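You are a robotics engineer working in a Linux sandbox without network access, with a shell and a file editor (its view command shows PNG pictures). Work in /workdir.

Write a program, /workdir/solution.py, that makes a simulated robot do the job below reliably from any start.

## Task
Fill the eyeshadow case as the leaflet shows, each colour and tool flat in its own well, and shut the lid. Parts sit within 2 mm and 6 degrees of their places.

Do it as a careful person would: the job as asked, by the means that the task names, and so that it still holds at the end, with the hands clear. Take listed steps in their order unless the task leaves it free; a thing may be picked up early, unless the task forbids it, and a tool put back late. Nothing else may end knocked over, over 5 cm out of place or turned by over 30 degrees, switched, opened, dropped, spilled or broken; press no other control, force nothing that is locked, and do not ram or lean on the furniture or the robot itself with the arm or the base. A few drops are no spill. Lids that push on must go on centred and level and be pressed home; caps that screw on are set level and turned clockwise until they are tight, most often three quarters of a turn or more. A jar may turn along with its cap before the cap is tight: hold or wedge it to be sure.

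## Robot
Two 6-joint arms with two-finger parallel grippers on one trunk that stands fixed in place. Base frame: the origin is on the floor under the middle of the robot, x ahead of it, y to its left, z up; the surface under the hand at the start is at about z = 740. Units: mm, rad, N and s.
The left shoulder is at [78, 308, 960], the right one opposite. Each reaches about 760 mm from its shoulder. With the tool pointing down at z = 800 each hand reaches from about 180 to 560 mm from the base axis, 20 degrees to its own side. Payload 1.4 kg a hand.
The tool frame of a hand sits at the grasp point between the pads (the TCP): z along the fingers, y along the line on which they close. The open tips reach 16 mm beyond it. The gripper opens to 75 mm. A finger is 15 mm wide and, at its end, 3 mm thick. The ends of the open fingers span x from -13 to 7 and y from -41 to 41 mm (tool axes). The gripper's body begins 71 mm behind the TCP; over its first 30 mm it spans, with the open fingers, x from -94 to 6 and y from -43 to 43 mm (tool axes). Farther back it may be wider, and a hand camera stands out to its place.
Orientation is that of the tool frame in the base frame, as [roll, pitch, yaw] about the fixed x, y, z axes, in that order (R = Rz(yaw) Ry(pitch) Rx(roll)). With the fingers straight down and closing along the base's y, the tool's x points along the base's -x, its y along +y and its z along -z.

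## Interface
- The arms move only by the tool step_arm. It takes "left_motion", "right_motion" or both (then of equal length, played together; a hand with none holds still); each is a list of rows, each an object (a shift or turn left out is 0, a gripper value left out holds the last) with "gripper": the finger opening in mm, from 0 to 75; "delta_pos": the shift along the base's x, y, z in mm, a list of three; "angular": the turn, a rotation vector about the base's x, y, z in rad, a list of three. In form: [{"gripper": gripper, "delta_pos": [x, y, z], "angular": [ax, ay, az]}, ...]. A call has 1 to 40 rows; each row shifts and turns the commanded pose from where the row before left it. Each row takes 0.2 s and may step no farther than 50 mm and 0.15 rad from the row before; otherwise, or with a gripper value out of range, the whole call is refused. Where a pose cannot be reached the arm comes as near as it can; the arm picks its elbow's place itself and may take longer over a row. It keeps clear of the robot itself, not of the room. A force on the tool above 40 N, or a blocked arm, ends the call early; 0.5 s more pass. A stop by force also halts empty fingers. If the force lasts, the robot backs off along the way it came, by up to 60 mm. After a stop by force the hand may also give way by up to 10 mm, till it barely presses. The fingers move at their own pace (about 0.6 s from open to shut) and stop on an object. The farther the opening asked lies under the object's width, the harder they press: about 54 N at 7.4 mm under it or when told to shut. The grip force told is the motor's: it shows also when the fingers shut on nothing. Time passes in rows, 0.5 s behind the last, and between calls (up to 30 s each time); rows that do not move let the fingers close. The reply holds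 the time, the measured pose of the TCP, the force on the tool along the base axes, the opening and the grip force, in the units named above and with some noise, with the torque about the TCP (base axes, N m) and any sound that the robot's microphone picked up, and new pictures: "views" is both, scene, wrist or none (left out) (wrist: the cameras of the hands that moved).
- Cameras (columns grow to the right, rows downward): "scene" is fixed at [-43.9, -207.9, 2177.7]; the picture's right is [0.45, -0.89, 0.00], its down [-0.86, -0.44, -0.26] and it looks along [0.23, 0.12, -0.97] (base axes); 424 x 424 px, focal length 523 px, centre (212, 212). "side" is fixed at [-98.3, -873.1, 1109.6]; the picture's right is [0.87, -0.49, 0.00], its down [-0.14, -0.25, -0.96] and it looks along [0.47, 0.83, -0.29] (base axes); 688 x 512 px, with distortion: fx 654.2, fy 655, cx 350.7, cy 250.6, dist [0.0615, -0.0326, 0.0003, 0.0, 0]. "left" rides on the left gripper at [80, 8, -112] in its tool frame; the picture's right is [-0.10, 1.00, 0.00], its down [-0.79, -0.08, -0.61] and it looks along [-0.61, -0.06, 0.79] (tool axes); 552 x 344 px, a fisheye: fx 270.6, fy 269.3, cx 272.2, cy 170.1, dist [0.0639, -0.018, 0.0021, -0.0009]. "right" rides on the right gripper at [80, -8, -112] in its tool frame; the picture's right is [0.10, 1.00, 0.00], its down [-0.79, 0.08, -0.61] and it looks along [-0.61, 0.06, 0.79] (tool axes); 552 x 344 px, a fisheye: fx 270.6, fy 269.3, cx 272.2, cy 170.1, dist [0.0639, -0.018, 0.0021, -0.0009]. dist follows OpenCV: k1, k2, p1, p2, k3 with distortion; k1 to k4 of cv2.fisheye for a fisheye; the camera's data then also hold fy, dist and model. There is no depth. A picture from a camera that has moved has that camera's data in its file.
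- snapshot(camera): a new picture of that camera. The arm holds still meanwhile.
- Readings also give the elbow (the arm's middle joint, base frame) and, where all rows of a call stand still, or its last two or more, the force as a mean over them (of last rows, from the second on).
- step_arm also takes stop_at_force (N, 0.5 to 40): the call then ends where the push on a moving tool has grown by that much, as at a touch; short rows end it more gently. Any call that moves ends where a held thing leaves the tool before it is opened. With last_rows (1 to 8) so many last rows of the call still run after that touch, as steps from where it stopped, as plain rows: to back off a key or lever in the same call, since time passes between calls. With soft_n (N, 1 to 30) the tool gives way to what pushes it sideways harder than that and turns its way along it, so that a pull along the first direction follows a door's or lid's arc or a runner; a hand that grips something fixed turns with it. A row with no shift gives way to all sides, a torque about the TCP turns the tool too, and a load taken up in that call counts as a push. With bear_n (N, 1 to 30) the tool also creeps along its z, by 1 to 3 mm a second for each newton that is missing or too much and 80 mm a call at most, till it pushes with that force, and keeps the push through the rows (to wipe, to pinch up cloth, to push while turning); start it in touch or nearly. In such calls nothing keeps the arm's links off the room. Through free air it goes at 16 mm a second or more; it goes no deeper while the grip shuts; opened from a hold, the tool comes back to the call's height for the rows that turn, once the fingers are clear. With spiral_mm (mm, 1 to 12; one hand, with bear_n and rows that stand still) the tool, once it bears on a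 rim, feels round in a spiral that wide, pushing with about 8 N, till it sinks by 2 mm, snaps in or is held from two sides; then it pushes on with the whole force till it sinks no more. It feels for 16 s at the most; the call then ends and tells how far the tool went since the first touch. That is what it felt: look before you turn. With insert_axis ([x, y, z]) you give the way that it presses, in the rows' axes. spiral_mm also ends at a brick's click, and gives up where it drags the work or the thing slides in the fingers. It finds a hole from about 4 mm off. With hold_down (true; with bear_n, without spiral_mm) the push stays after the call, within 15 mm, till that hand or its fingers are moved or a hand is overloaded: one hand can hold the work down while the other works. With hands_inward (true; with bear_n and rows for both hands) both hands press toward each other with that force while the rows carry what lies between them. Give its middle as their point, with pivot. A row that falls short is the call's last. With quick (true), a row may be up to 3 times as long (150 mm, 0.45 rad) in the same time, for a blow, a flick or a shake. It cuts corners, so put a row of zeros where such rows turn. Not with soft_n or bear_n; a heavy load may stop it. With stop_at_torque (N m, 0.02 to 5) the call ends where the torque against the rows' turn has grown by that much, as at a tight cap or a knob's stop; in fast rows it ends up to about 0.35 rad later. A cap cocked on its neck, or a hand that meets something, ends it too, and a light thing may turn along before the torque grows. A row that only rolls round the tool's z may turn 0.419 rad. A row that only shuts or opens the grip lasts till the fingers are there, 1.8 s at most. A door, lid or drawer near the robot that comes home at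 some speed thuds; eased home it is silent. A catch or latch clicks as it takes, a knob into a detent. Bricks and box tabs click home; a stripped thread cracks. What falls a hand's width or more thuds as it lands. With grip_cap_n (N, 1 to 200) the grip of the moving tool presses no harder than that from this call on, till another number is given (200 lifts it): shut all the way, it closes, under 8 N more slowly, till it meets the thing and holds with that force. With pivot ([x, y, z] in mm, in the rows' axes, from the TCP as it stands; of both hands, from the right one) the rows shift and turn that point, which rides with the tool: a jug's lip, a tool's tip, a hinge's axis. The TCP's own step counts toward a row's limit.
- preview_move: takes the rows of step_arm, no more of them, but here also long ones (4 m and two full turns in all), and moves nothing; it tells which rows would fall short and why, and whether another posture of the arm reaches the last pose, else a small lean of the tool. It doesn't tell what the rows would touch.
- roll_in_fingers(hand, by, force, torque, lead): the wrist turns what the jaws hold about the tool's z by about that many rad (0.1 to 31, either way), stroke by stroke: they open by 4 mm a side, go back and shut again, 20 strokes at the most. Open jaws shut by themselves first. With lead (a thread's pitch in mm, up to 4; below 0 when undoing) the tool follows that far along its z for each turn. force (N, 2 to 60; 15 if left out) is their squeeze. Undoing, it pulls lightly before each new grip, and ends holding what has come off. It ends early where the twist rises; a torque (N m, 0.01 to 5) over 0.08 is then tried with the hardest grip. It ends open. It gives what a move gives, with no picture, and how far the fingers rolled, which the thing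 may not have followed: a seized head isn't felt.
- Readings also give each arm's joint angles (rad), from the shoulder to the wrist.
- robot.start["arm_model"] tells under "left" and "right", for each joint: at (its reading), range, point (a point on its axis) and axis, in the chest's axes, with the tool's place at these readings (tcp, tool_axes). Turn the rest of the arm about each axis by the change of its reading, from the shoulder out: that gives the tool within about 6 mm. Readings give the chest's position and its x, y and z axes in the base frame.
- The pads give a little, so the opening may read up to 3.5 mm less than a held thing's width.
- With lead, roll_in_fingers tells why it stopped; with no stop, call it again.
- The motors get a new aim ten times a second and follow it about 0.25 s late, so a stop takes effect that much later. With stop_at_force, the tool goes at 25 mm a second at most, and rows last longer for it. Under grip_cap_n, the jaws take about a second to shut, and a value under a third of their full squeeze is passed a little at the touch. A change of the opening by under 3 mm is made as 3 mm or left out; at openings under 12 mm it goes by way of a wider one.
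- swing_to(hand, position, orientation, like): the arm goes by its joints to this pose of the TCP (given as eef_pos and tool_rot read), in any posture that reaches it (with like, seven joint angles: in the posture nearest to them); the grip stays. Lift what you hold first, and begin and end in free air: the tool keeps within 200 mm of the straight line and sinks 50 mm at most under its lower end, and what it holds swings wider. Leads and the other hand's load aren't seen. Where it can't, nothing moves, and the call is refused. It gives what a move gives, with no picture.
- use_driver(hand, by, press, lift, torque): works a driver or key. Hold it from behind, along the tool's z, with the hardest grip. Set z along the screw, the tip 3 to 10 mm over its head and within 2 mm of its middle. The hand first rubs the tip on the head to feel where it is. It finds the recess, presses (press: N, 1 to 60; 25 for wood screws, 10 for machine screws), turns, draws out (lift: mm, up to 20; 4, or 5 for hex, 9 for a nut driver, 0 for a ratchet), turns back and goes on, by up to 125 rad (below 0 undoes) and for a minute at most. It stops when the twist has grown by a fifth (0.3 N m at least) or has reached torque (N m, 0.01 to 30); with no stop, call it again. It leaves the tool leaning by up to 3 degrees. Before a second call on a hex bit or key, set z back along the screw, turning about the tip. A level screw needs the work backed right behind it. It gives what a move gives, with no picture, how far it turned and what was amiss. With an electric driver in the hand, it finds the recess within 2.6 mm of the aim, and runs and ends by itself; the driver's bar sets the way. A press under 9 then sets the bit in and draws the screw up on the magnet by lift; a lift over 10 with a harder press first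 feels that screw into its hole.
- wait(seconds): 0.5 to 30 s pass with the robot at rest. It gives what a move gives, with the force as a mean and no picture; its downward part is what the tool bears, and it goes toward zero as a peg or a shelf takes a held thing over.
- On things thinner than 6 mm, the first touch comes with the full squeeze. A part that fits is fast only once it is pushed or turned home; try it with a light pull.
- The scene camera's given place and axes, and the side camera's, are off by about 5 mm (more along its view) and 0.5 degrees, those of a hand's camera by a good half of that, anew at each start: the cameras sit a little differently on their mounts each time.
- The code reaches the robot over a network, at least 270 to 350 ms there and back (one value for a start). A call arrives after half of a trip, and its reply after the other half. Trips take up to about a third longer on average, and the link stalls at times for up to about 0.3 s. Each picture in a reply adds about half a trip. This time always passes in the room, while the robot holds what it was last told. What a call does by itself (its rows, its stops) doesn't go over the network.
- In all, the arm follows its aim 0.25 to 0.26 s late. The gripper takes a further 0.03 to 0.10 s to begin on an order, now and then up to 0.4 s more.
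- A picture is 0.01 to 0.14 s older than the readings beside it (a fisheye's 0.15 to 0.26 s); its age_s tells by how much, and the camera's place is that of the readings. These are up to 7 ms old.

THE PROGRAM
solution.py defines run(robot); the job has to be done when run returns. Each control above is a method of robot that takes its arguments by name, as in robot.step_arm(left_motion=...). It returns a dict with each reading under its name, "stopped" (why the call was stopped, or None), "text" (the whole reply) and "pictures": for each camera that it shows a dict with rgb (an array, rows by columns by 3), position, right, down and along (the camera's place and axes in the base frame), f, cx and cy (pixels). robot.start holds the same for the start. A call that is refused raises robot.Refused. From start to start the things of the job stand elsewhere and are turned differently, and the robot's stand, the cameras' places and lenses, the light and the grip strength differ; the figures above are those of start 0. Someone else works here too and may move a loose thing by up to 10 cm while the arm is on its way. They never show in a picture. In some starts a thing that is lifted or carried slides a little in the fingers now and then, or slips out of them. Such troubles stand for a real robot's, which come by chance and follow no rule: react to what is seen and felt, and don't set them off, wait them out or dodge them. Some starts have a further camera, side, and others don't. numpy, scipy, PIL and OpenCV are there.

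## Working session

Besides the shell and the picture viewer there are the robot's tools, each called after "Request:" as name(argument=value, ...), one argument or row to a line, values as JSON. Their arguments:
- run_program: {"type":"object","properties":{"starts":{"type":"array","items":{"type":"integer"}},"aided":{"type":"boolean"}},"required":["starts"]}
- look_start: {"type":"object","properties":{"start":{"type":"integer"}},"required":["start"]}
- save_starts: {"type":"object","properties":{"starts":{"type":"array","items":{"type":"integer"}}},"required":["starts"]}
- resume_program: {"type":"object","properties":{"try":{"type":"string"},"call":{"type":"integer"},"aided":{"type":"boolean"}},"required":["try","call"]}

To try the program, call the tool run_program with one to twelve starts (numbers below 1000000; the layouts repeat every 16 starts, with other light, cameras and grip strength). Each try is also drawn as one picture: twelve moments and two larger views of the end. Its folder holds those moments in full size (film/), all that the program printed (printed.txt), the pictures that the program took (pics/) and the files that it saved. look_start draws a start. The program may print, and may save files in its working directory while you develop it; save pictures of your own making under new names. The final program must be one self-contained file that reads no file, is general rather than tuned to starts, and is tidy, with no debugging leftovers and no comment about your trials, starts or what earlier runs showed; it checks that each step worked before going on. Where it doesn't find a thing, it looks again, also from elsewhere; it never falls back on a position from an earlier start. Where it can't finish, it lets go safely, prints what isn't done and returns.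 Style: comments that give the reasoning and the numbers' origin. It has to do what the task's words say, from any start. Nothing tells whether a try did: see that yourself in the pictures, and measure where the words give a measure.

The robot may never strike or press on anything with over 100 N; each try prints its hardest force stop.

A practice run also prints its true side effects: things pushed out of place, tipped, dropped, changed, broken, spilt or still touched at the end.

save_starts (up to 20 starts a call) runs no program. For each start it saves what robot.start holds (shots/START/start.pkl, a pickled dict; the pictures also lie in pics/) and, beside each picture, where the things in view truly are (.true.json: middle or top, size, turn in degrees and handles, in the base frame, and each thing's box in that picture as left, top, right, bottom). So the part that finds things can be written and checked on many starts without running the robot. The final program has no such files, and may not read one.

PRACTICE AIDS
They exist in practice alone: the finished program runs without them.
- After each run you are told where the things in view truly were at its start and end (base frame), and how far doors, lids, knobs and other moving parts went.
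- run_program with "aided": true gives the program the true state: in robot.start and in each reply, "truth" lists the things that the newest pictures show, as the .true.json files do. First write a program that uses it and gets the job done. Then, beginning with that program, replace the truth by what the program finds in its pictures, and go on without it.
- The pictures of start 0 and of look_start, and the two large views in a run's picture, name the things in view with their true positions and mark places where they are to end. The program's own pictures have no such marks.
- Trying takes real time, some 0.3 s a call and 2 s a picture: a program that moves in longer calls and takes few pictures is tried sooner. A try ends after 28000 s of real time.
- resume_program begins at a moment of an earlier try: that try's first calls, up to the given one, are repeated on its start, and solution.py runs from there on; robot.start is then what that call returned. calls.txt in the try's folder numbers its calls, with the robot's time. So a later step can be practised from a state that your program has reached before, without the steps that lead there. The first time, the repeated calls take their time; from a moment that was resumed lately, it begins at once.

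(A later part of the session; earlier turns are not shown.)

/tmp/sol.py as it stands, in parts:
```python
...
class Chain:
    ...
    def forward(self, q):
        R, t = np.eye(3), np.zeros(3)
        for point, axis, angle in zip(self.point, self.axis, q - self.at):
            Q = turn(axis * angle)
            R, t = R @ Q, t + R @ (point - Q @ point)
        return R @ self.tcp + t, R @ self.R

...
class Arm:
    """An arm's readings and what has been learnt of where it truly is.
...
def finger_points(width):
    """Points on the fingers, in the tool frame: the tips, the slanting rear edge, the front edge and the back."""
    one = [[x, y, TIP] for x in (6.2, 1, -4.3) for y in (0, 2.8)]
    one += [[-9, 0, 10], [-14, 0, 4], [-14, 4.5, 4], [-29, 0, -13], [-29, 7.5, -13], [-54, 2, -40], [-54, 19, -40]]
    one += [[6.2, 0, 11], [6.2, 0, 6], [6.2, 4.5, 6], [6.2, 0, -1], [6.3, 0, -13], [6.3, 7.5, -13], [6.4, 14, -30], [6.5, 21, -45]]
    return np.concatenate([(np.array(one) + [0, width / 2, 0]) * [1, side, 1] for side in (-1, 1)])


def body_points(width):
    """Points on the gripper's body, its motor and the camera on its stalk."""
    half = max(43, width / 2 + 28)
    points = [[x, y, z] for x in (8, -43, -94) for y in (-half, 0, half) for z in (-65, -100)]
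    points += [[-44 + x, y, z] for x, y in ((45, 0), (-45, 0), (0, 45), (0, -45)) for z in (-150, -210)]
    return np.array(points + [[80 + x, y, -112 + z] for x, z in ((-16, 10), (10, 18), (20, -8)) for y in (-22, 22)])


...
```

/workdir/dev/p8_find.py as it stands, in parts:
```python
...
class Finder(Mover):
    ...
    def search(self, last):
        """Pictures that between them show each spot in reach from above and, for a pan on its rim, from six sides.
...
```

```bash
cd /workdir; cat dev/p2_model.py; cat dev/lib.py; cat dev/build.py; cat dev/devtail.py; cat dev/e_hard.py dev/e_full.py
```

```text
# ---------------------------------------------------------------- the things, as measured in the hand cameras

# Places count from the middle of the case's top as it stands at first: x toward the hinge, y to the left.
CASE = np.array([80.4, 134.75])  # half sizes
BOARD = np.array([[-109.5, -342.3], [218.5, 342.3]])  # corners
WELL_Z, REST_Z, BOARD_Z, TABLE_Z = -3.8, -2.3, -7.6, -19.6
RESTS = np.array([[75.0, -259.0], [189.0, -215.0]])  # corners of the patch with the tools' two rows of wooden rests
HEIGHT = 9.0  # of pans and tools alike
LEAFLET, LEAN = (424.0, 304.0), rad(60)


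def outside(xy, low, high):
    """Distance of points from a rectangle, below zero inside it."""
    d = np.maximum(low - xy[..., :2], xy[..., :2] - high)
    return np.minimum(d.max(-1), 0) + np.linalg.norm(np.maximum(d, 0), axis=-1)


class Case:
    """Where the case stands. It is light and lies loose on the board, so a push may shift it."""

    def __init__(self):
        self.p, self.R = np.zeros(3), np.eye(3)

    def local(self, X):
        return (X - self.p) @ self.R

    def pose(self, p, R):
        """A pose that is given relative to the case."""
        return self.p + self.R @ p, self.R @ R

    def distance(self, X):
        return outside(self.local(X), -CASE, CASE)

    def seat(self, name):
        return self.pose(WELL[name], SEATED)

    def sinks(self, X):
        """Whether all these points lie over one well, give or take 1.5 mm."""
        X = self.local(np.atleast_2d(X)) * [1, 1, 0] + UP * (WELL_Z + HEIGHT / 2)
        return any(SHAPE[name].distance(X, WELL[name], SEATED).max() < 2.4 for name in WELL)


case = Case()


def ground(X, grow=0.0):
    """Height of case, board or table under points, with their edges moved out by `grow`."""
    return np.where(case.distance(X) < grow, 0.0, np.where(outside(X, *BOARD) < grow, BOARD_Z, TABLE_Z))


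def rim_outline(half):
    """A circle or a rectangle with these half sizes, but for its corners."""
    if half[0] == half[1]:
        out = np.array([heading(a) for a in np.arange(48) * np.pi / 24])
        return np.stack([out * half[0], np.cross(UP, out), out], 1)
    sides = []
    for axis in (0, 1):
        for sign in (-1, 1):
            out, run = sign * np.eye(3)[axis], np.eye(3)[1 - axis] * (half[1 - axis] - 2)
            sides.append(trace(out * half[axis] - run, out * half[axis] + run, out, 10 + 8 * axis))
    return np.concatenate(sides)


class Shape:
    """A pan: its size, the outline of the powder, which ends `rim` short of that, and the outline of its well."""

    tool = False
    slack = 15.0  # on their way down the fingers are so much wider than the thing
    bare = 3.2  # so much of it is left below the fingertips, to go into the well

    def __init__(self, size, rim, well):
        self.round = size[0] == size[1]
        self.half = np.array(size) / 2
        self.moments = (self.half - rim) / (2 if self.round else np.sqrt(3))
        self.edge, self.well = rim_outline(self.half - rim), rim_outline(np.array(well) / 2)[::2]
        square = np.array([[x, y, 0] for x in (-1, 0, 1) for y in (-1, 0, 1) if x or y])
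        self.corners = (self.edge[::2, 2] if self.round else square) * [*self.half, 0]

    def distance(self, X, p, R):
        """Distance of points from a pan whose face has this pose."""
        local = (X - p) @ R
        side = np.hypot(local[..., 0], local[..., 1]) - self.half[0] if self.round else outside(local, -self.half, self.half)
        return np.maximum(side, np.abs(local[..., 2] + HEIGHT / 2) - HEIGHT / 2)

    def hull(self, p, R):
        """Points round the top and the bottom of a pan whose face has this pose."""
        return p + np.concatenate([self.corners, self.corners - HEIGHT * UP]) @ R.T


class Stick(Shape):
    """A tool: a round handle and a tip, posed like a long pan that just encloses it, with x toward the tip.

    `handle` gives the radius along the handle, and `tint` the weights of red, green and blue that set it off
    from the board, the case, the wood and its own tip.
    """
    tool = True
    slack, bare = 13.0, 0.5

    def __init__(self, handle, tint):
        super().__init__((72.5, HEIGHT), 0, (74.3, 11.2))
        self.stations, self.radii = np.array(handle, float).T
        self.tint = np.array(tint, np.float32)

    def outline(self, eye):
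        """The handle's sides and ends as seen from a place, all in the tool's own frame."""
        x, axis = np.eye(3)[0], -UP * HEIGHT / 2
        toward = unit((eye - axis) * [0, 1, 1])
        aside = np.cross(x, toward)
        rows = [[axis + s * x + way * aside * np.interp(s, self.stations, self.radii), x, way * aside]
                for way in (-1, 1) for s in np.linspace(self.stations[0] + 2, self.stations[-1] - 2, 16)]
        # The butt shows the far half of its rim to an eye behind it; the tip hides the far half of the other end.
        for k, way, half in ((0, -1, np.sign(eye[0] - self.stations[0])), (-1, 1, 1)):
            for a in np.linspace(-0.55, 0.55, 5):
                out = half * toward * np.cos(a) + aside * np.sin(a)
                rows.append([axis + self.stations[k] * x + self.radii[k] * out, np.cross(x, out), way * x])
        return np.array(rows)

    def tinge(self, view):
        """A picture in which the handle has about 1 and grey things 0, whatever the shade."""
        return cv2.GaussianBlur((view.rgb / view.board) @ self.tint / (view.grey / view.board.mean() + 0.5), (0, 0), 0.8)


ROUND, DEEP = Shape((27, 27), 0.6, (28.86, 28.86)), Shape((49, 28), 0.65, (51.0, 29.7))
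TOOLS = {"applicator": Stick([(-36.4, 4.65), (13, 4.75), (19.7, 3.3)], (2.7, -4.5, 1.8)),
         "brush": Stick([(-36.3, 4.2), (10, 4.3), (25, 3.6)], (-1.4, 5.2, -3.8)),
         "pencil": Stick([(-36.3, 4.1), (19.5, 4.1)], (-2.6, 0, 2.6))}

# The leaflet's view from above, row by row from the hinge and from left to right: each row's shape, x and pitch,
# and each powder's red, green and blue as multiples of the board's grey.
ROWS = [(DEEP, 55.2, 63.45, {"pearl": (1.45, 1.38, 1.27), "champagne": (1.3, 1.07, 0.78), "rose": (1.37, 0.97, 0.98),
                             "bronze": (1.0, 0.62, 0.41)}),
        (ROUND, 11.95, 42.3, {"white": (1.5, 1.49, 1.48), "yellow": (1.42, 1.19, 0.24), "orange": (1.5, 0.76, 0.28),
                              "red": (1.2, 0.27, 0.3), "pink": (1.52, 0.87, 1.14), "purple": (0.68, 0.38, 0.97)}),
        (ROUND, -31.3, 42.3, {"green": (0.47, 0.91, 0.39), "teal": (0.19, 0.93, 0.95), "blue": (0.32, 0.55, 1.15),
                              "grey": (0.84, 0.85, 0.91), "brown": (0.68, 0.44, 0.28), "black": (0.22, 0.21, 0.22)})]
SHAPE = {name: shape for shape, _, _, row in ROWS for name in row} | TOOLS
COLOUR = {name: np.array(colour) for *_, row in ROWS for name, colour in row.items()}
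# The leaflet's second step puts in the tools, in the front row with their tips to the right, and the deep pans.
WELL = {name: np.array([x, pitch * ((len(row) - 1) / 2 - k), WELL_Z + HEIGHT])
        for _, x, pitch, row in [(None, -66.0, 84.6, TOOLS), *ROWS] for k, name in enumerate(row)}
SEATED = turn([0, 0, -np.pi / 2])
NEUTRAL = ("white", "grey")
# What else has a pan's outline: the bare metal of one that lies face down, and an empty well.
OTHERS = {"metal": np.array([1.0, 0.98, 0.95]), "well": np.array([0.36, 0.35, 0.36])}


def case_outline(camera):
    """The dark case against the board: a wall that faces the camera shows its foot, the others their top."""
    sides = []
    for axis in (0, 1):
        for sign in (-1, 1):
            out, run = sign * np.eye(3)[axis], np.eye(3)[1 - axis] * (CASE[1 - axis] - 10)
            middle = out * CASE[axis] + UP * BOARD_Z * (camera @ out > CASE[axis])
            sides.append(trace(middle - run, middle + run, out, int(CASE[1 - axis] / 2.5)))
    return np.concatenate(sides)


def well_outline(camera, name):
    """An empty well's rim, where the shaded wall under it faces the camera."""
    edge = placed(SHAPE[name].well, WELL[name] * [1, 1, 0], SEATED)
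    return edge[(unit(camera - edge[:, 0]) * edge[:, 2]).sum(1) < -0.3]


def frame_outline(corners, count):
    """The edges of a flat four-cornered thing."""
    corners = np.array(corners, float)
    return np.concatenate([trace(a, b, unit((a + b) / 2 - corners.mean(0)), count)
                           for a, b in zip(corners, np.roll(corners, -1, 0))])


def find_station(picture):
    """From the scene camera: the case's place and yaw in the base frame, the leaflet's in the case's, a score."""
    view = View(picture)
    view.p[2] -= 740 - TABLE_Z
    tint = 100 * (view.rgb[..., 0] - view.rgb[..., 2]) / (view.grey + 10)
    # Board and leaflet are grey and white on a table of warm wood.
    warmth = cv2.GaussianBlur(np.maximum(tint - np.percentile(tint, 10), 0) + 5, (0, 0), 0.8)
    (x0, y0), (x1, y1) = BOARD
    board = frame_outline([[x, y, BOARD_Z] for x, y in ((x0, y0), (x1, y0), (x1, y1), (x0, y1))], 9)
    outlines = [(view.grey, case_outline(np.zeros(3))[::6]), (warmth, board)]
    p, yaw, _ = match(view, outlines, around(450, 230, 12), around(0, 360, 12), around(0, 0.5, 0.07), 12)
    p, yaw, score = match(view, outlines, around(p[0], 16, 2), around(p[1], 16, 2), around(yaw, 0.07, 0.01), 4)
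    back = turn([0, 0, -yaw])
    view.p, view.R = back @ (view.p - p), back @ view.R
    top = LEAFLET[1] * np.array([np.cos(LEAN), 0, np.sin(LEAN)])
    sheet = np.array([[0, -1, 0], [0, 1, 0], [0, 1, 0], [0, -1, 0]]) * LEAFLET[0] / 2 + [0 * top, 0 * top, top, top]
    outlines = [(warmth, frame_outline(sheet + UP * TABLE_Z, 12))]
    at, turned, _ = match(view, outlines, around(270, 60, 8), around(0, 120, 8), around(0, 0.4, 0.04), 10)
    at, turned, _ = match(view, outlines, around(at[0], 12, 2), around(at[1], 12, 2), around(turned, 0.05, 0.01), 4)
    return p + UP * (740 - TABLE_Z), yaw, (at, turned), score


def finger_corners(width, side):
    """Corners of one finger in the tool frame: the tip's three, its back's knee and heel, the pad's heel."""
    corners = [[6.15, 0, 14.4], [6.15, 2.8, 14.4], [-4.3, 0, 14.4], [6.35, 7.47, -12.8], [6.5, 20.7, -45],
               [-53.9, 2.5, -40]]
    return (np.array(corners) + [0, width / 2, 0]) * [1, side, 1]


def finger_outline(width):
    lines = []
    for side in (-1, 1):
        inner, outer, rear, knee, heel, pad = finger_corners(width, side)
        lines += [trace(inner, outer, UP, 7)[2:5], trace(outer, knee, [0, side, 0], 12)[1:],
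                  trace(knee, heel, [0, side, 0], 16), trace(rear - [0, 0.8 * side, 0], pad, [0, -side, 0], 26)[5:]]
    return np.concatenate(lines)
import glob,os,pickle,sys,time
HERE=os.path.dirname(os.path.abspath(__file__))
SRC=''.join(open(f).read() for f in sorted(glob.glob(HERE+'/p[0-9]_*.py')))
SRC+=open(HERE+'/devtail.py').read()
open('/tmp/sol.py','w').write(SRC)
exec(compile(SRC,'/tmp/sol.py','exec'))
from mont import mont
np.set_printoptions(suppress=True,precision=2,linewidth=220)
def gam(rgb,s=1,g=.65): return cv2.resize((255*(np.clip(rgb,0,255)/255)**g).astype('u1'),None,fx=s,fy=s,interpolation=cv2.INTER_CUBIC)
def dots(im,uv,s=1,c=(0,255,0),r=1):
    for q in np.reshape(uv,(-1,2)):
        if np.abs(q).max()<5000: cv2.circle(im,tuple(np.round((q+.5)*s-.5).astype(int).tolist()),r,c,-1)
    return im
def loadviews():
    O=pickle.load(open(HERE+'/views.pkl','rb')); out={}
    for k,(o,e,V) in O.items():
        out[k]=[]
        for d in V:
            v=View.__new__(View); v.__dict__.update(d); v.rgb=v.rgb.astype('f4'); v.grey=v.rgb.mean(2); out[k].append(v)
    return out
def ortho(V,z,x0,x1,y0,y1,res):
    X,Y=np.meshgrid(np.arange(x1,x0,-res),np.arange(y1,y0,-res),indexing='ij'); P=np.stack([X,Y,X*0+z],-1); im=np.zeros(P.shape,'f4'); best=np.full(X.shape,1e9)
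    for v in V:
        uv=v.pixel(P); d=np.linalg.norm(P-v.p,axis=-1)**2/(v.p[2]-z); ok=v.shows(uv,8)&(d<best)&(np.linalg.norm(uv-v.c,axis=-1)<290); im[ok]=v.sample(v.rgb,uv)[ok]; best[ok]=d[ok]
    return im
def grid(im,x1,y1,res,step=50,c=(255,0,0)):
    for x in range(int(x1//step*step),int(x1-im.shape[0]*res),-step):
        cv2.putText(im,str(x),(2,int((x1-x)/res)-2),0,.4,c)
        for y in range(int(y1//step*step),int(y1-im.shape[1]*res),-step): cv2.drawMarker(im,(int(round((y1-y)/res)),int(round((x1-x)/res))),c,0,7)
    for y in range(int(y1//step*step),int(y1-im.shape[1]*res),-step): cv2.putText(im,str(y),(int((y1-y)/res),12),0,.4,c)
    return im
def loadrun(d):
    """views of a run by call, with arms"""
    from PIL import Image
    d='/workdir/runs/'+d; r=pickle.load(open(d+'/rec.pkl','rb'))
    arms={h:Arm(h,r['start']) for h in HANDS}
    fs=sorted([f for f in os.listdir(d+'/pics') if f.endswith(('left.png','right.png')) and not f.startswith('000')],key=lambda f:int(f.split('_')[0]))
    if len(fs)!=len(r['views']):
        import json
        keep=[]; k=0
        for v in r['views']:
            while np.abs(np.array(json.load(open(d+'/pics/'+fs[k][:-3]+'json'))['position'])-v['meta']['position']).max()>1e-3: k+=1
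            keep.append(fs[k]); k+=1
        fs=keep
    for a in arms.values(): a.origin,a.yaw=r['origin'],r['yaw']; a.learnt=r['learnt'][a.name]; a.errors=a.learnt.copy()
    idx={v['call']:(v,f) for v,f in zip(r['views'],fs)}
    def get(call,learnt=True):
        v,f=idx[call]; a=arms[v['hand']]; a.errors=a.learnt.copy() if learnt else v['errors'].copy()
        a.q=v['q']; a.width=v['width']; a.board=v['board']
        w=View(dict(v['meta'],rgb=np.array(Image.open(d+'/pics/'+f).convert('RGB')))); w.q,w.width,w.board,w.call=v['q'],v['width'],v['board'],call
        a.place(w); case.p,case.R=v.get('case',(np.zeros(3),np.eye(3))); return a,w
    return r,get,list(idx)
def well_dots():
    out=[]
    for n,w in WELL.items():
        if SHAPE[n].round: out+=[w*[1,1,0]+14.43*heading(a) for a in np.arange(24)*np.pi/12]
        else: out+=[w*[1,1,0]+[x,y,0] for x in (-14.85,14.85) for y in np.linspace(-25.5,25.5,9)]+[w*[1,1,0]+[x,y,0] for y in (-25.5,25.5) for x in np.linspace(-14.85,14.85,7)]
    return np.array(out)
import glob,sys,re,os
os.chdir(os.path.dirname(os.path.abspath(__file__)))
src=''.join(open(f).read() for f in sorted(glob.glob('p[0-9]_*.py')))
if 'final' in sys.argv: src=''.join(l for l in src.splitlines(True) if '#DEV' not in l)
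else: src+=open('devtail.py').read()+''.join(open(f).read() for f in sys.argv[1:])
compile(src,'s','exec'); open('../solution.py','w').write(src); print(len(src.splitlines()),'lines')

# ---- development recorder
import pickle as _pk, traceback as _tb, time as _tm
np.set_printoptions(suppress=True,precision=2,linewidth=250)
_S=dict(n=0,t=0,views=[],f=None,truth={})
def _fmt(a):
    if isinstance(a,(float,np.floating)): return f'{a:.2f}'
    if isinstance(a,(list,tuple)): return '('+' '.join(_fmt(x) for x in a)+')'
    return str(a)
def LOG(*a):
    if _S['f']: _S['f'].write(f"{_S['n']} {_S['t']:.0f} "+' '.join(_fmt(x) for x in a)+'\n'); _S['f'].flush()
class _Rec:
    def __init__(s,r): s._r=r; s.start=r.start; s.Refused=r.Refused
    def __getattr__(s,k):
        f=getattr(s._r,k)
        def g(**kw):
            if _S['t']>globals().get('CAP',1500): raise KeyboardInterrupt('CAP')
            r=f(**kw); _S['n']+=1; _S['t']=r.get('time_s',_S['t'])
            for h in HANDS:
                if h+'_contact_force' in r: _S[h+'F']=np.round(r[h+'_contact_force'])
            for t in r.get('truth') or []: _S['truth'][t['name']]=t
            odd=[l for l in r['text'].split('\n') if l.strip() and not l.startswith(('left_','right_','chest','time_s','left joints allow','right joints allow','stops so far','truth'))]
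            if odd and k!='snapshot': LOG('TEXT',[l[:260] for l in odd])
            return r
        return g
_view=Arm.view
def _v(self,pic):
    v=_view(self,pic); v.call=_S['n']; v.hand=self.name; _S['views'].append(dict(call=_S['n'],hand=self.name,q=v.q,width=v.width,errors=self.errors.copy(),learnt=self.learnt.copy(),board=v.board,case=(case.p.copy(),case.R.copy()),filled=list(_S['job'].room.filled),meta={k:x for k,x in pic.items() if k!='rgb'})); return v
Arm.view=_v
_init=Mover.__init__
def _i(self,robot): _init(self,robot); _S['job']=self
Mover.__init__=_i
_run=run
def run(robot):
    _S['f']=open('log.txt','w'); t=_tm.process_time()
    try: (globals().get('experiment') or _run)(_Rec(robot))
    except KeyboardInterrupt: LOG('CAP'); print('cap')
    except Exception: LOG(_tb.format_exc()); print(_tb.format_exc()[-500:])
    LOG('END cpu',_tm.process_time()-t)
    j=_S['job']; st={k:v for k,v in robot.start.items() if k!='pictures'}
    _pk.dump(dict(start=st,views=_S['views'],origin=j.arms[0].origin,yaw=j.arms[0].yaw,leaflet=j.room.leaflet if j.room else None,learnt={a.name:a.learnt for a in j.arms},truth=_S['truth']),open('rec.pkl','wb'))
def which(robot):
    "layout number, dev only"
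    import sys; sys.path.insert(0,'/workdir')
    best=(1e9,-1)
    for s in range(16):
        st=_pk.load(open(f'/workdir/shots/{s}/start.pkl','rb'))
        best=min(best,(np.abs(np.array(st['left_eef_pos'])-robot.start['left_eef_pos']).sum()+np.abs(np.array(st['right_eef_pos'])-robot.start['right_eef_pos']).sum(),s))
    return best[1]
def station_only(j,hands,survey=False):
    for arm in j.arms: j.park(arm)
    p,yaw,leaflet,score=find_station(j.robot.snapshot(camera="scene")["pictures"]["scene"])
    for arm in j.arms: arm.origin,arm.yaw=p,yaw
    j.room=Room(leaflet,[arm.base() for arm in j.arms])
    for k in hands: j.calibrate(j.arms[k])
CAP=1350
def experiment(robot):
    j=Job(robot); j.set_up(); a=j.arms[0]; T={}
    for t in robot.start['truth']:
        n=t['name'].replace(' eyeshadow pan','').replace('deep ','').replace(' pan','')
        if n in COLOUR:
            c=turn([0,0,-a.yaw])@(np.array(t['centre'])-a.origin); r=min(np.linalg.norm((c-b.base())[:2]) for b in j.arms)
            T[n]=t['tilt']/20+max(0,r-590)/15
    names=sorted(T,key=lambda n:-T[n])[:4]
    if max(T.values())>8: names=['white','grey']+names
    LOG('layout',','.join(names))
    for name in ['brush']+names:
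        if _S['t']>1050: break
        try: j.fill(name); LOG('DONE',name)
        except Stuck as why: LOG('FAILED',name,why); j.release()
    j.check(); LOG('DONE','check'); LOG('DONE','shut' if j.shut() else 'NOTshut'); j.park(j.busy)
CAP=3300
```

```bash
cd /workdir; python3 - <<'E'
import pickle,collections,re
for s in (64,65,66):
    n,out=pickle.load(open(f'runs/018_start{s}/body.pkl','rb'))
    print(s,n,len(out))
    c=collections.Counter(re.sub(r'[-\d.]+','N',t) for Q,t in out)
    for k,v in c.most_common(8): print(v,k[:700])
    print(out[0][1][:900])
E
```

```text
64 left 220
96 every row is in reach
12 left hand would fall short: row N, N, N, N, N, N, N, N, N, N, N, N, N, N, N, N (row N: the arm would meet the robot's body; short by N mm and N rad; no clear posture reaches the last pose from here)
7 left hand would fall short: row N, N, N, N, N, N, N, N, N (row N: the arm would meet the robot's body; short by N mm and N rad; no clear posture reaches the last pose from here)
7 left hand would fall short: row N, N, N, N, N, N, N, N, N, N, N, N (row N: the arm would meet the robot's body; short by N mm and N rad; no clear posture reaches the last pose from here)
7 left hand would fall short: row N, N, N, N, N, N, N, N, N, N, N, N, N, N (row N: the arm would meet the robot's body; short by N mm and N rad; no clear posture reaches the last pose from here)
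6 left hand would fall short: row N, N, N, N, N, N, N, N (row N: the arm would meet the robot's body; short by N mm and N rad; no clear posture reaches the last pose from here)
5 left hand would fall short: row N (row N: the arm would meet the robot's body; short by N mm and N rad; no clear posture reaches the last pose from here; it does with the tool turned by [N, N, N] rad about the base axes)
5 left hand would fall short: row N, N (row N: the arm would meet the robot's body; short by N mm and N rad; no clear posture reaches the last pose from here)
every row is in reach
65 left 220
101 every row is in reach
11 left hand would fall short: row N, N, N, N, N, N, N, N, N, N, N, N, N, N, N (row N: the arm would meet the robot's body; short by N mm and N rad; no clear posture reaches the last pose from here)
9 left hand would fall short: row N, N, N, N, N, N, N, N, N, N, N, N, N, N, N, N, N (row N: the arm would meet the robot's body; short by N mm and N rad; no clear posture reaches the last pose from here)
8 left hand would fall short: row N, N, N, N, N, N, N, N (row N: the arm would meet the robot's body; short by N mm and N rad; no clear posture reaches the last pose from here)
8 left hand would fall short: row N, N, N, N, N, N, N, N, N, N (row N: the arm would meet the robot's body; short by N mm and N rad; no clear posture reaches the last pose from here)
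6 left hand would fall short: row N, N, N, N, N, N, N, N, N, N, N (row N: the arm would meet the robot's body; short by N mm and N rad; no clear posture reaches the last pose from here)
6 left hand would fall short: row N, N, N, N, N, N, N, N, N, N, N, N, N, N, N, N (row N: the arm would meet the robot's body; short by N mm and N rad; no clear posture reaches the last pose from here)
6 left hand would fall short: row N, N, N, N, N, N, N, N, N, N, N, N, N (row N: the arm would meet the robot's body; short by N mm and N rad; no clear posture reaches the last pose from here)
every row is in reach
66 right 220
110 every row is in reach
10 right hand would fall short: row N, N, N, N, N, N, N, N, N, N, N, N, N, N, N (row N: the arm would meet the robot's body; short by N mm and N rad; no clear posture reaches the last pose from here)
8 right hand would fall short: row N, N, N, N, N, N, N, N, N, N, N, N, N, N, N, N, N (row N: the arm would meet the robot's body; short by N mm and N rad; no clear posture reaches the last pose from here)
8 right hand would fall short: row N, N, N, N, N, N, N, N (row N: the arm would meet the robot's body; short by N mm and N rad; no clear posture reaches the last pose from here)
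7 right hand would fall short: row N, N, N, N (row N: the arm would meet the robot's body; short by N mm and N rad; no clear posture reaches the last pose from here)
6 right hand would fall short: row N, N, N, N, N, N, N, N, N, N, N, N, N, N, N, N, N, N (row N: the arm would meet the robot's body; short by N mm and N rad; no clear posture reaches the last pose from here)
6 right hand would fall short: row N, N, N, N, N, N, N, N, N, N, N, N, N, N, N, N (row N: the arm would meet the robot's body; short by N mm and N rad; no clear posture reaches the last pose from here)
5 right hand would fall short: row N, N, N (row N: the arm would meet the robot's body; short by N mm and N rad; no clear posture reaches the last pose from here)
right hand would fall short: row 15, 16, 17, 18, 19, 20, 21, 22, 23, 24, 25, 26 (row 15: the arm would meet the robot's body; short by 9.0 mm and 0.0 rad; no clear posture reaches the last pose from here)
```

```bash
cd /workdir/dev; cat > t_body.py <<'E'
from lib import *
import re
D=[]
for s in (64,65,66):
    n,out=pickle.load(open(f'../runs/018_start{s}/body.pkl','rb')); r=pickle.load(open(f'../runs/018_start{s}/rec.pkl','rb'))
    a=Arm(n,r['start'])
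    for Q,t in out:
        m=re.search(r'\(row (\d+): ([^;]*);',t)
        k=int(m.group(1))-1 if m else len(Q); why=m.group(2) if m else ''
        for i,q in enumerate(Q[:k+1]):
            p,R=a.chain.forward(q); D.append((a.side,p,R,q,(i==k)*(1 if 'body' in why else 2 if 'other' in why else 3),i==k-1 and k<len(Q)))
import collections; print(collections.Counter(d[4] for d in D))
pickle.dump(D,open('body_d.pkl','wb'))
P=np.concatenate([finger_points(45),body_points(45)])
# map of the free space: all points of clear poses
X=np.concatenate([(p+P@R.T)*[1,s,1] for s,p,R,q,c,_ in D if c==0])
for z0,z1 in ((740,780),(780,810),(810,840),(840,870),(870,900),(900,930),(930,960),(960,1000),(1000,1060),(1060,1200)):
    Y=X[(X[:,2]>z0)&(X[:,2]<z1)]
    print(z0,z1,[int(Y[(Y[:,1]>y)&(Y[:,1]<y+30),0].min(initial=999)) for y in range(-150,420,30)])
print(list(range(-150,420,30)))
E
python3 t_body.py
```

```text
Counter({0: 13692, 1: 349, 2: 4})
740 780 [183, 168, 143, 162, 139, 152, 171, 167, 205, 186, 205, 185, 169, 191, 169, 178, 188, 162, 157]
780 810 [187, 170, 166, 164, 164, 165, 168, 168, 160, 181, 190, 182, 184, 174, 171, 183, 165, 179, 178]
810 840 [168, 154, 167, 167, 164, 169, 182, 157, 172, 173, 172, 167, 180, 157, 174, 173, 174, 175, 167]
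840 870 [22, 17, 20, 30, 44, 41, 44, 77, 35, 61, 46, 36, 114, 163, 116, 116, 120, 130, 81]
870 900 [15, -31, -8, 26, 39, 12, -3, 0, 12, 16, 21, 32, 76, 91, 104, 110, 99, 92, 58]
900 930 [1, -52, 1, -30, -5, 15, -15, -14, -19, 5, 5, 17, 67, 99, 114, 87, -9, -22, 15]
930 960 [12, -37, -18, -26, -31, -87, -26, -80, -80, -99, -77, -25, -54, 73, 91, 101, 27, 17, 24]
960 1000 [-45, -42, -53, -44, -28, -33, -30, -42, -70, -117, -84, -94, -72, -21, 119, 93, 40, 43, 5]
1000 1060 [-15, -49, -51, -28, -22, -43, -73, -87, -79, -102, -74, -116, -63, -41, -17, 19, 4, -9, -11]
1060 1200 [-27, 2, -15, -6, -32, -20, -40, -25, -56, -133, -79, -146, -93, 4, 28, 56, 40, 26, 21]
[-150, -120, -90, -60, -30, 0, 30, 60, 90, 120, 150, 180, 210, 240, 270, 300, 330, 360, 390]
```

```bash
cd /workdir/dev; cat > t_body2.py <<'E'
from lib import *
D=pickle.load(open('body_d.pkl','rb'))
F,B=finger_points(45),body_points(45); P=np.concatenate([F,B])
def gaps(s,p,R):
    X=(p+P@R.T)*[1,s,1]; x,y,z=X.T
    def box(a,b): return np.minimum(np.maximum(a,b),0)+np.hypot(np.maximum(a,0),np.maximum(b,0))
    g=[box(x-170,z-856),np.hypot(x-60,y-300)-72,np.hypot(x,y)-40]
    return [(v.min(),v.argmin()) for v in g]
C=[d for d in D if d[4]==1]
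rows=[]
for s,p,R,q,c,_ in C:
    g=gaps(s,p,R); k=int(np.argmin([v[0] for v in g])); rows.append((k,g[k][0],g[k][1],p*[1,s,1],R,q,g))
for k in range(3):
    v=np.array([r[1] for r in rows if r[0]==k]); print(k,len(v),np.percentile(v,[0,10,50,75,90,95,100]) if len(v) else '')
for r in sorted(rows,key=lambda r:-r[1])[:45]: print(r[0],round(r[1]),P[r[2]],r[3].round(),r[4][:,2],np.degrees(r[5]).round(),[round(v[0]) for v in r[6]])
E
python3 t_body2.py
```

```text
0 246 [-42.09 -11.3   -1.15   2.79   6.85   9.73  32.55]
1 86 [-65.79 -53.09 -20.34  -5.59   0.69   2.19  18.85]
2 17 [-36.98 -33.19 -27.88 -16.52  -7.39  -4.54   3.81]
0 33 [  6.2 -25.3  17.1] [ 107. -208.  906.] [-0.06 -0.59 -0.8 ] [ 83.  32.  85.  27.  83. -10.] [33, 285, 73]
0 27 [ -4.3 -25.3  17.1] [ 137. -207.  900.] [ 0.23 -0.06 -0.97] [  90.   53.   49.   75.  103. -104.] [27, 359, 96]
1 19 [  8.  -50.5 -65. ] [ 76. 431. 895.] [-0.5  -0.01 -0.86] [-44.  -2. 140.  66. 110. -39.] [22, 19, 354]
0 16 [  6.2 -25.3  17.1] [  82. -156.  889.] [ 0.58 -0.35 -0.73] [ 96.  30.  92.  37. 128.  59.] [16, 292, 22]
0 16 [-94.   50.5 -65. ] [256.  63. 807.] [ 0. -0. -1.] [ 59.  21. 122.  37.  90. -82.] [16, 185, 117]
1 16 [  8.  -50.5 -65. ] [ 99. 420. 900.] [ 0.34  0.22 -0.91] [-106.   -8.  139.   67.   74.   39.] [27, 16, 352]
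0 15 [-54.   41.5 -40. ] [256.  68. 829.] [ 0.14 -0.17 -0.98] [ 64.  24. 115.  46. 102. -65.] [15, 184, 105]
0 14 [-94.   50.5 -65. ] [271. -59. 846.] [ 0.32 -0.23 -0.92] [ 73.  47.  77.  65. 112. -69.] [14, 296, 127]
0 13 [-54.  -41.5 -40. ] [259. 108. 840.] [ 0.25  0.22 -0.94] [ 64.  17. 126.  43. 109. -74.] [13, 153, 102]
0 13 [-54.   41.5 -40. ] [230.  98. 839.] [ 0.14 -0.04 -0.99] [ 64.   9. 131.  39.  98. -74.] [13, 136, 93]
0 13 [  6.5 -43.5 -45. ] [219. 303. 815.] [-0.08 -0.28 -0.96] [  -3.  -10.  153.   43.   74. -109.] [13, 32, 251]
0 11 [-94.   50.5 -65. ] [223. -34. 869.] [ 0.48  0.32 -0.81] [ 83.  44.  84.  70. 121. -59.] [11, 256, 66]
0 11 [-94.  -50.5 -65. ] [274.  22. 866.] [ 0.47  0.31 -0.83] [ 73.  33. 102.  56. 123. -70.] [11, 228, 83]
0 10 [-29. -30. -13.] [215.  79. 848.] [ 0.05  0.33 -0.94] [ 66.  30. 105.  62. 100. -31.] [10, 145, 110]
0 10 [-54.  -41.5 -40. ] [224. 213. 839.] [ 0.12  0.17 -0.98] [ 51.  -4. 146.  41. 101. -67.] [10, 61, 147]
0 9 [ -4.3 -25.3  17.1] [ 91. 435. 882.] [ 0.01 -0.01 -1.  ] [-92. -21. 144.  57.  89.  50.] [9, 19, 349]
0 9 [  8.   50.5 -65. ] [217. 374. 799.] [-0.15  0.69 -0.71] [  4.   6. 152.  38. 133. 112.] [9, 47, 275]
0 8 [-29. -30. -13.] [218.  33. 831.] [-0.08 -0.13 -0.99] [ 62.  18. 118.  39.  83. -58.] [8, 180, 93]
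0 8 [-54.  -41.5 -40. ] [224. 418. 811.] [-0.18 -0.2  -0.96] [-35.  -1. 146.  37. 106.  97.] [8, 79, 375]
0 8 [-54.   41.5 -40. ] [230. 360. 848.] [ 0.16 -0.34 -0.93] [-50.   0. 144.  45.  70.  63.] [8, 57, 344]
0 8 [-54.   41.5 -40. ] [228. 365. 779.] [-0.2   0.44 -0.88] [ -9.   6. 151.  31. 117. 108.] [8, 57, 309]
0 8 [-94.  -50.5 -65. ] [265.  44. 810.] [ 0.07  0.09 -0.99] [ 61.  29. 111.  43.  96. -66.] [8, 207, 122]
0 8 [-54.   41.5 -40. ] [219. 327. 849.] [ 0.03 -0.41 -0.91] [ 28.  -5. 150.  45. 112. -63.] [8, 35, 219]
0 8 [  6.4  36.5 -30. ] [212. 205. 842.] [ 0.2   0.51 -0.84] [ 19. -31. 161.  27.  65. -45.] [8, 12, 193]
0 8 [-29.  30. -13.] [208. 111. 853.] [ 0.01 -0.44 -0.9 ] [ 64.  30. 106.  67. 101. -25.] [8, 124, 116]
0 8 [  6.4 -36.5 -30. ] [211. 288. 831.] [-0.04  0.26 -0.97] [ 30.  -0. 147.  43. 102. -49.] [8, 35, 204]
1 7 [  8.  -50.5 -65. ] [146. 395. 882.] [-0.23 -0.24 -0.94] [-42. -31. 148.  63. 109.  91.] [8, 7, 317]
0 7 [-54.  -41.5 -40. ] [222. 396. 800.] [-0.09 -0.43 -0.9 ] [-20.  -5. 154.  26. 116.  81.] [7, 56, 301]
0 7 [-54.  -41.5 -40. ] [ 223. -157.  829.] [ 0.12  0.01 -0.99] [ 78.  52.  65.  62.  97. -96.] [7, 350, 124]
0 7 [  6.5  43.5 -45. ] [218. 403. 805.] [-0.06 -0.23 -0.97] [-46.  17. 133.  41.  83.  30.] [7, 55, 346]
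0 7 [  6.3 -30.  -13. ] [206. 331. 832.] [-0.08  0.25 -0.96] [ 17.  -4. 150.  43. 103. -55.] [7, 29, 241]
0 7 [  6.2 -27.    6. ] [203. -44. 866.] [-0.01 -0.23 -0.97] [ 68.  24. 101.  43.  84. -25.] [7, 181, 114]
0 7 [  6.4  36.5 -30. ] [209. 192. 836.] [-0.04  0.43 -0.9 ] [ 26. -17. 153.  34.  66. -67.] [7, 44, 168]
0 7 [-14.  27.   4.] [ 207. -109.  844.] [-0.12  0.29 -0.95] [ 69.  35.  89.  42.  78. -41.] [7, 257, 142]
0 6 [  6.3 -30.  -13. ] [ 209. -215.  844.] [ 0.22 -0.54 -0.81] [75. 42. 83. 19. 94.  6.] [6, 311, 115]
0 6 [  6.5 -43.5 -45. ] [225.  59. 808.] [ 0.2  -0.29 -0.94] [ 56.   9. 137.  13.  90.  -0.] [6, 86, 132]
0 6 [-14. -27.   4.] [205. 264. 862.] [-0.05 -0.17 -0.98] [ 19. -23. 149.  54.  80. -87.] [6, 29, 201]
0 6 [-29.  30. -13.] [212.  60. 814.] [-0.27  0.17 -0.95] [ 55.  15. 127.  39.  71. -92.] [6, 162, 103]
0 6 [-94.  -50.5 -65. ] [251. -19. 797.] [ 0.  0. -1.] [ 65.  38.  98.  45.  90. -53.] [6, 238, 140]
0 6 [  6.2 -27.    6. ] [203. 351. 866.] [-0.03 -0.5  -0.86] [ -2. -24. 150.  55. 120.  91.] [6, 23, 237]
0 6 [-43.   50.5 -65. ] [221. 410. 778.] [-0.2   0.6  -0.77] [-13.   9. 153.  23. 129.  97.] [6, 65, 318]
0 6 [-94.  -50.5 -65. ] [252.  90. 855.] [ 0.35  0.33 -0.88] [ 69.  25. 114.  53. 116. -48.] [6, 162, 83]
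0 5 [-43.  -50.5 -65. ] [221. 167. 810.] [-0.03  0.47 -0.88] [ 56.  32. 118.  55. 104. -27.] [5, 98, 143]
0 5 [-29. -30. -13.] [206. 390. 841.] [ 0.    0.17 -0.99] [-48.   1. 140.  46.  84.  42.] [5, 53, 322]
0 5 [-14. -27.   4.] [ 205. -179.  839.] [-0.19 -0.28 -0.94] [ 72.  52.  61.  55.  75. -50.] [5, 337, 180]
```

```bash
cd /workdir/dev; cat > t_body3.py <<'E'
from lib import *
from scipy.optimize import minimize
D=pickle.load(open('body_d.pkl','rb'))
D=[d for d in D if d[4]<2 and d[1][1]*d[0]>-130]
F,B=finger_points(45),body_points(45)
def dense(width):
    half=max(43,width/2+28)
    pts=[[x,y,z] for x in (8,-26,-60,-94) for y in (-half,0,half) for z in (-65,-82,-100)]
    pts+=[[-44+45*np.cos(a),45*np.sin(a),z] for a in np.arange(8)*np.pi/4 for z in (-125,-150,-180,-210)]
    return np.array(pts+[[80 + x, y, -112 + z] for x, z in ((-16, 10), (10, 18), (20, -8),(-45,0)) for y in (-22, 22)])
for nm,P in (('old',np.concatenate([F,B])),('dense',np.concatenate([F,dense(45)]))):
    X=np.array([(p+P@R.T)*[1,s,1] for s,p,R,q,c,_ in D]); c=np.array([d[4] for d in D])
    near=X[...,0].min(1)<215; X=X[near]; c=c[near]
    x,y,z=np.moveaxis(X,-1,0)
    def box(a,b): return np.minimum(np.maximum(a,b),0)+np.hypot(np.maximum(a,0),np.maximum(b,0))
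    rb=np.hypot(x-60,y-300).min(1); rp=np.hypot(x,y).min(1)
    def g(v): return np.minimum.reduce([box(x-v[0],z-v[1]).min(1),rb-v[2],rp-v[3]])
    def loss(v):
        G=g(v); return (np.logaddexp(0,G[c==1]/2).sum()*4+np.minimum(np.logaddexp(0,-G[c==0]/2),3).sum())
    r=minimize(loss,[176,858,72,40],method='Nelder-Mead',options=dict(maxfev=250,xatol=.3,fatol=.3)); G=g(r.x)
    print(nm,r.x,r.fun,'coll',np.percentile(G[c==1],[50,90,95,98,100]),'clear',[(t,int((G[c==0]<t).sum())) for t in (-10,-5,0,5,10,15)])
    for i in np.argsort(-G*(c==1))[:8]:
        d=[d for d,k in zip(D,near) if k][i]; print('  ',round(G[i]),(d[1]*[1,d[0],1]).round(),d[2][:,2],np.degrees(d[3]).round(),round(box(x-r.x[0],z-r.x[1])[i].min()),round(rb[i]),round(rp[i]))
E
python3 t_body3.py
```

```text
old [176.25 861.03  69.02   8.74] 2005.7532284519484 coll [-7.22  2.65  5.01  8.57 29.69] clear [(-10, 226), (-5, 328), (0, 516), (5, 832), (10, 1112), (15, 1477)]
   30 [ 74. 145. 912.] [ 0.14 -0.11 -0.98] [101.  -9. 131.  66.  97. -34.] 33 99 44
   19 [ 99. 420. 900.] [ 0.34  0.22 -0.91] [-106.   -8.  139.   67.   74.   39.] 22 88 392
   17 [ 76. 431. 895.] [-0.5  -0.01 -0.86] [-44.  -2. 140.  66. 110. -39.] 17 91 394
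   12 [142. -62. 991.] [ 0.51 -0.14 -0.85] [  97.   12.  100.   62.  122. -101.] 113 279 21
   11 [256.  63. 807.] [ 0. -0. -1.] [ 59.  21. 122.  37.  90. -82.] 11 257 157
   9 [ 77. -36. 888.] [-0.15  0.06 -0.99] [ 90.  17. 105.  54.  82. -67.] 9 280 23
   9 [256.  68. 829.] [ 0.14 -0.17 -0.98] [ 64.  24. 115.  46. 102. -65.] 9 256 145
   9 [271. -59. 846.] [ 0.32 -0.23 -0.92] [ 73.  47.  77.  65. 112. -69.] 9 368 167
dense [175.97 861.1   68.96   7.32] 1981.1855984244542 coll [-7.24  2.61  4.96  8.06 29.75] clear [(-10, 228), (-5, 327), (0, 518), (5, 838), (10, 1112), (15, 1459)]
   30 [ 74. 145. 912.] [ 0.14 -0.11 -0.98] [101.  -9. 131.  66.  97. -34.] 33 99 44
   19 [ 99. 420. 900.] [ 0.34  0.22 -0.91] [-106.   -8.  139.   67.   74.   39.] 22 88 392
   17 [ 76. 431. 895.] [-0.5  -0.01 -0.86] [-44.  -2. 140.  66. 110. -39.] 17 91 394
   11 [256.  63. 807.] [ 0. -0. -1.] [ 59.  21. 122.  37.  90. -82.] 11 257 157
   9 [256.  68. 829.] [ 0.14 -0.17 -0.98] [ 64.  24. 115.  46. 102. -65.] 9 256 145
   8 [271. -59. 846.] [ 0.32 -0.23 -0.92] [ 73.  47.  77.  65. 112. -69.] 8 368 167
   8 [ 98. 121. 887.] [ 0.22  0.09 -0.97] [101.  -5. 135.  57. 102. -57.] 8 135 33
   8 [230.  98. 839.] [ 0.14 -0.04 -0.99] [ 64.   9. 131.  39.  98. -74.] 8 208 133
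```

```bash
cd /workdir; grep -h -B2 -A1 "other arm" runs/01[67]_start*/log.txt | cut -c1-330 | head -60; cat dev/an.py; cat dev/sv.py
```

```text
import sys,re,glob
# compact story of a run: an.py 016 [starts]
run=sys.argv[1]
for d in sorted(glob.glob(f'/workdir/runs/{run}_start*')):
    if sys.argv[2:] and d.split('start')[-1] not in sys.argv[2:]: continue
    out=[];t0=0;cur=''
    for l in open(d+'/log.txt'):
        w=l.split()
        if len(w)<3 or not w[0].isdigit(): out.append(l.rstrip()[:150]); continue
        k=w[2]; t=int(w[1])
        if k=='layout': out.append(f'== {d[-11:]} layout {w[3]}')
        elif k=='calibrated': t0=t
        elif k=='found': cur+=f' |{w[0]}'+('M' if w[3]=='metal' else '')
        elif k=='plan': cur+=(w[5][1] if w[5]!='None' else 'X')+('' if w[-1]=='True' else '*')
        elif k=='note': cur+='n' if not cur.endswith('n') else ''; 
        elif k=='touch': cur+='t'
        elif k=='round': cur+='r'
        elif k=='closed': cur+='C'
        elif k=='gone': cur+='(gone)'
        elif k=='blind': cur+='b'
        elif k=='entry': cur+='E'
        elif k=='settle' and 'E' in cur.split('|')[-1]: cur+='s'
        elif k=='held' and cur and cur[-1] in 'sd': cur+='d'
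        elif k=='sits?': cur+='?'
        elif k=='shove': cur+='S'
        elif k=='put': cur+='P'
        elif k=='NOT': cur+='-' if w[3]=='SEATED' else '(NH)'
        elif k in('LOST','STOPPED','tight','case','CHECK','anchor'): cur+=f'({k})'
        elif k in('DONE','FAILED','CAP'): out.append(f"{(w[3] if len(w)>3 else '')[:5]} {'' if k=='DONE' else k} {t-t0}s{cur}"); cur=''; t0=t
        elif k in('swept','pressed','END','TOUCH'): out.append(l.strip()[:120])
    if cur: out.append(cur)
    print('\n'.join(out))
from lib import *
# sv.py run_start calls... [z=zoom] [c=x0,y0,x1,y1] [p=x,y,z marker]
run=sys.argv[1]; r,get,calls=loadrun(run); o=dict(a.split('=') for a in sys.argv[2:] if '=' in a); z=float(o.get('z',1)); x0,y0,x1,y1=map(int,o.get('c','0,0,552,344').split(',')); ims=[]
for c in [int(a) for a in sys.argv[2:] if '=' not in a]:
    c=min(k for k in calls if k>=c); a,v=get(c,False); im=gam(v.rgb,z)
    if 'p' in o: dots(im,v.pixel(np.array(list(map(float,o['p'].split(','))))+ROUND.edge[::2,0]),z)
    im=im[int(y0*z):int(y1*z),int(x0*z):int(x1*z)].copy(); cv2.putText(im,str(c),(4,14),0,.5,(255,0,0)); ims.append(im)
n=int(o.get('n',2)); ims+=[ims[0]*0]*(-len(ims)%n)
cv2.imwrite('/workdir/v/a.png',np.vstack([np.hstack(ims[k:k+n]) for k in range(0,len(ims),n)])[...,::-1])
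```

```bash
cd /workdir; grep -l "other" runs/01[67]_start*/log.txt; grep -h -B2 -A1 "meet the" runs/01[67]_start*/log.txt | grep -v "robot's body" | grep -B2 -A1 "meet the" | cut -c1-330 | head -40; python3 dev/an.py 017 49 62 51 58 61 | cut -c1-400
```

```text
== 017_start49 layout bronze,purple,pink,champagne
brush FAILED 433sn |59r*trCPn |79r*trCPn |94r*trCPn |110rtrrCPn |126rtrrrCPn |144r*trCPn |159r*trrrCPn |177rtrrCPn |193rtrrCPn |210r*trCPn
bronz FAILED 651sn |255Mr*brC(NH)n
check  0s
418 1260 swept [20.59 13.41  6.79] (2.50 4.60 2.00)
422 1278 pressed 9.88 True (1.00 -2.70 10.80)
shut  44s
424 1285 END cpu 257.94
== 017_start51 layout blue,white,black,bronze
brush FAILED 413sn |59r*trCPn |74r*trCPn |90r*trCPn |105r*trrCPn |122r*trrrCPn |139r*trrrCPn |157r*trCPn |172r*trCPn |188r*trrCPn |204r*trCPn
blue  216sn |257l*brCPn |272ltrrrCEsd?
white  495sn |312l*(gone)n(STOPPED)n |370Ml*r(STOPPED)C(NH)n |393Ml*rCPn |412l*rCPn |431ltrrrCEsd?
check  11s??
459 1311 swept [14.41 11.67  1.34] (1.80 2.00 0.50)
463 1329 pressed 8.57 True (2.30 -1.40 13.70)
shut  47s
465 1336 END cpu 235.36
== 017_start58 layout white,grey,black,purple,yellow,orange
brush  116sn |57rtrrrCEsddd??
white  196sn |101l*rCPn |141ltrrCEsd?
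grey  125sn |161l*tbrrrrrn |174l*tbrCPn |190rtrrCEsd?
black FAILED 468sn |216r*(gone)n |226Mr*brCPn |256Mr*brCPn |281Mr*btbbrrrCPn |320Ml*tbrrCPn |346Ml*rC(NH)n |362MX*
purpl FAILED 93sn |364X*Sn |385X*Sn |391X*
check  27s??(CHECK)???
408 1185 swept [ -7.46   6.21 -16.42] (2.50 -0.20 -3.00)
412 1205 pressed 2.46 False (-4.40 6.20 6.70)
419 1232 swept [ 12.3  -14.85   3.79] (0.00 -3.50 1.80)
423 1250 pressed 9.87 True (2.60 0.30 12.60)
shut  93s
425 1256 END cpu 214.80
== 017_start61 layout white,grey,grey,purple,champagne,blue
brush  104sn |58rtrrrCEsdd??
white  64sn |86rtrrCEsddd?
grey  297sn |110X*Sn |120l*Sn |131l*btbbrCPn |150r(gone)n |179rtrrrrrCEsdd?
 CAP 741sn |270Mr*rrrrrC(NH)n |306Mr*brrC(STOPPED)(NH)n |344Mr*(gone)n |367Mr*brrCPn
400 1350 END cpu 313.92
== 017_start62 layout red,teal,green,black
brush  97sn |57rtrrCEsd??
red FAILED 235sn |134l*brrC
teal  137sn |156l*brCPn |172ltrrCEsdd?
green  91sn |195r*rCPn |210rtrrCEsd?
black  108sn |232l*rCPn |246rtrrrrCEsd?
check  16s?????
279 872 swept [22.41 13.9   9.62] (2.10 4.50 2.60)
283 890 pressed 9.52 True (3.60 -3.10 11.80)
shut  47s
285 898 END cpu 175.10
```

```bash
cd /workdir; grep -h -o "would meet [a-z' ]*" runs/01[67]_start*/log.txt | sort | uniq -c; grep -n -A1 "would meet" runs/01[67]_start*/log.txt | cut -c1-330 | awk -F'[:-]' '{c[$1]++; if (c[$1]<5) print}' | head -50
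```

```text
     46 would meet the robot's body
runs/016_start32/log.txt:1072:869 2061 TEXT (right hand out of reach, approached as far as the arm can: row 3 (row 3: the arm would meet the robot's body; short by 4.0 mm and 0.017 rad))
runs/016_start32/log.txt-1073-869 2061 STOPPED None right [-128.43  236.62   14.72] [-0.27  0.22 -0.94] [ 65.  53.  74.  47.  74. -71.]
--
runs/016_start32/log.txt:1077:871 2064 TEXT (right hand out of reach, approached as far as the arm can: row 1 (row 1: the arm would meet the robot's body; short by 8.0 mm and 0.017 rad))
runs/016_start32/log.txt-1078-871 2064 STOPPED None right [-128.43  236.62   14.72] [-0.27  0.22 -0.94] [ 65.  53.  74.  47.  74. -71.]
--
--
--
runs/017_start51/log.txt:266:364 1033 TEXT (right hand out of reach, approached as far as the arm can: row 11 (row 11: the arm would meet the robot's body; short by 7.0 mm and 0.0 rad))
runs/017_start51/log.txt-267-364 1033 STOPPED None right [-148.17  213.19   88.64] [-0.    0.02 -1.  ] [70. 47. 67. 61. 90. 96.]
runs/017_start52/log.txt:58:88 295 TEXT (left hand out of reach, approached as far as the arm can: row 7 (row 7: the arm would meet the robot's body; short by 16.0 mm and 0.122 rad))
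runs/017_start52/log.txt-59-88 295 STOPPED None left [-293.15  139.85  164.98] [ 0.49 -0.07 -0.87] [108. -15. 130.  71. 120.  79.]
runs/017_start52/log.txt:60:89 297 TEXT (left hand out of reach, approached as far as the arm can: row 1 (row 1: the arm would meet the robot's body; short by 4.0 mm and 0.017 rad))
runs/017_start52/log.txt-61-89 297 STOPPED None left [-292.64  139.83  165.08] [ 0.49 -0.07 -0.87] [108. -15. 130.  71. 120.  78.]
```

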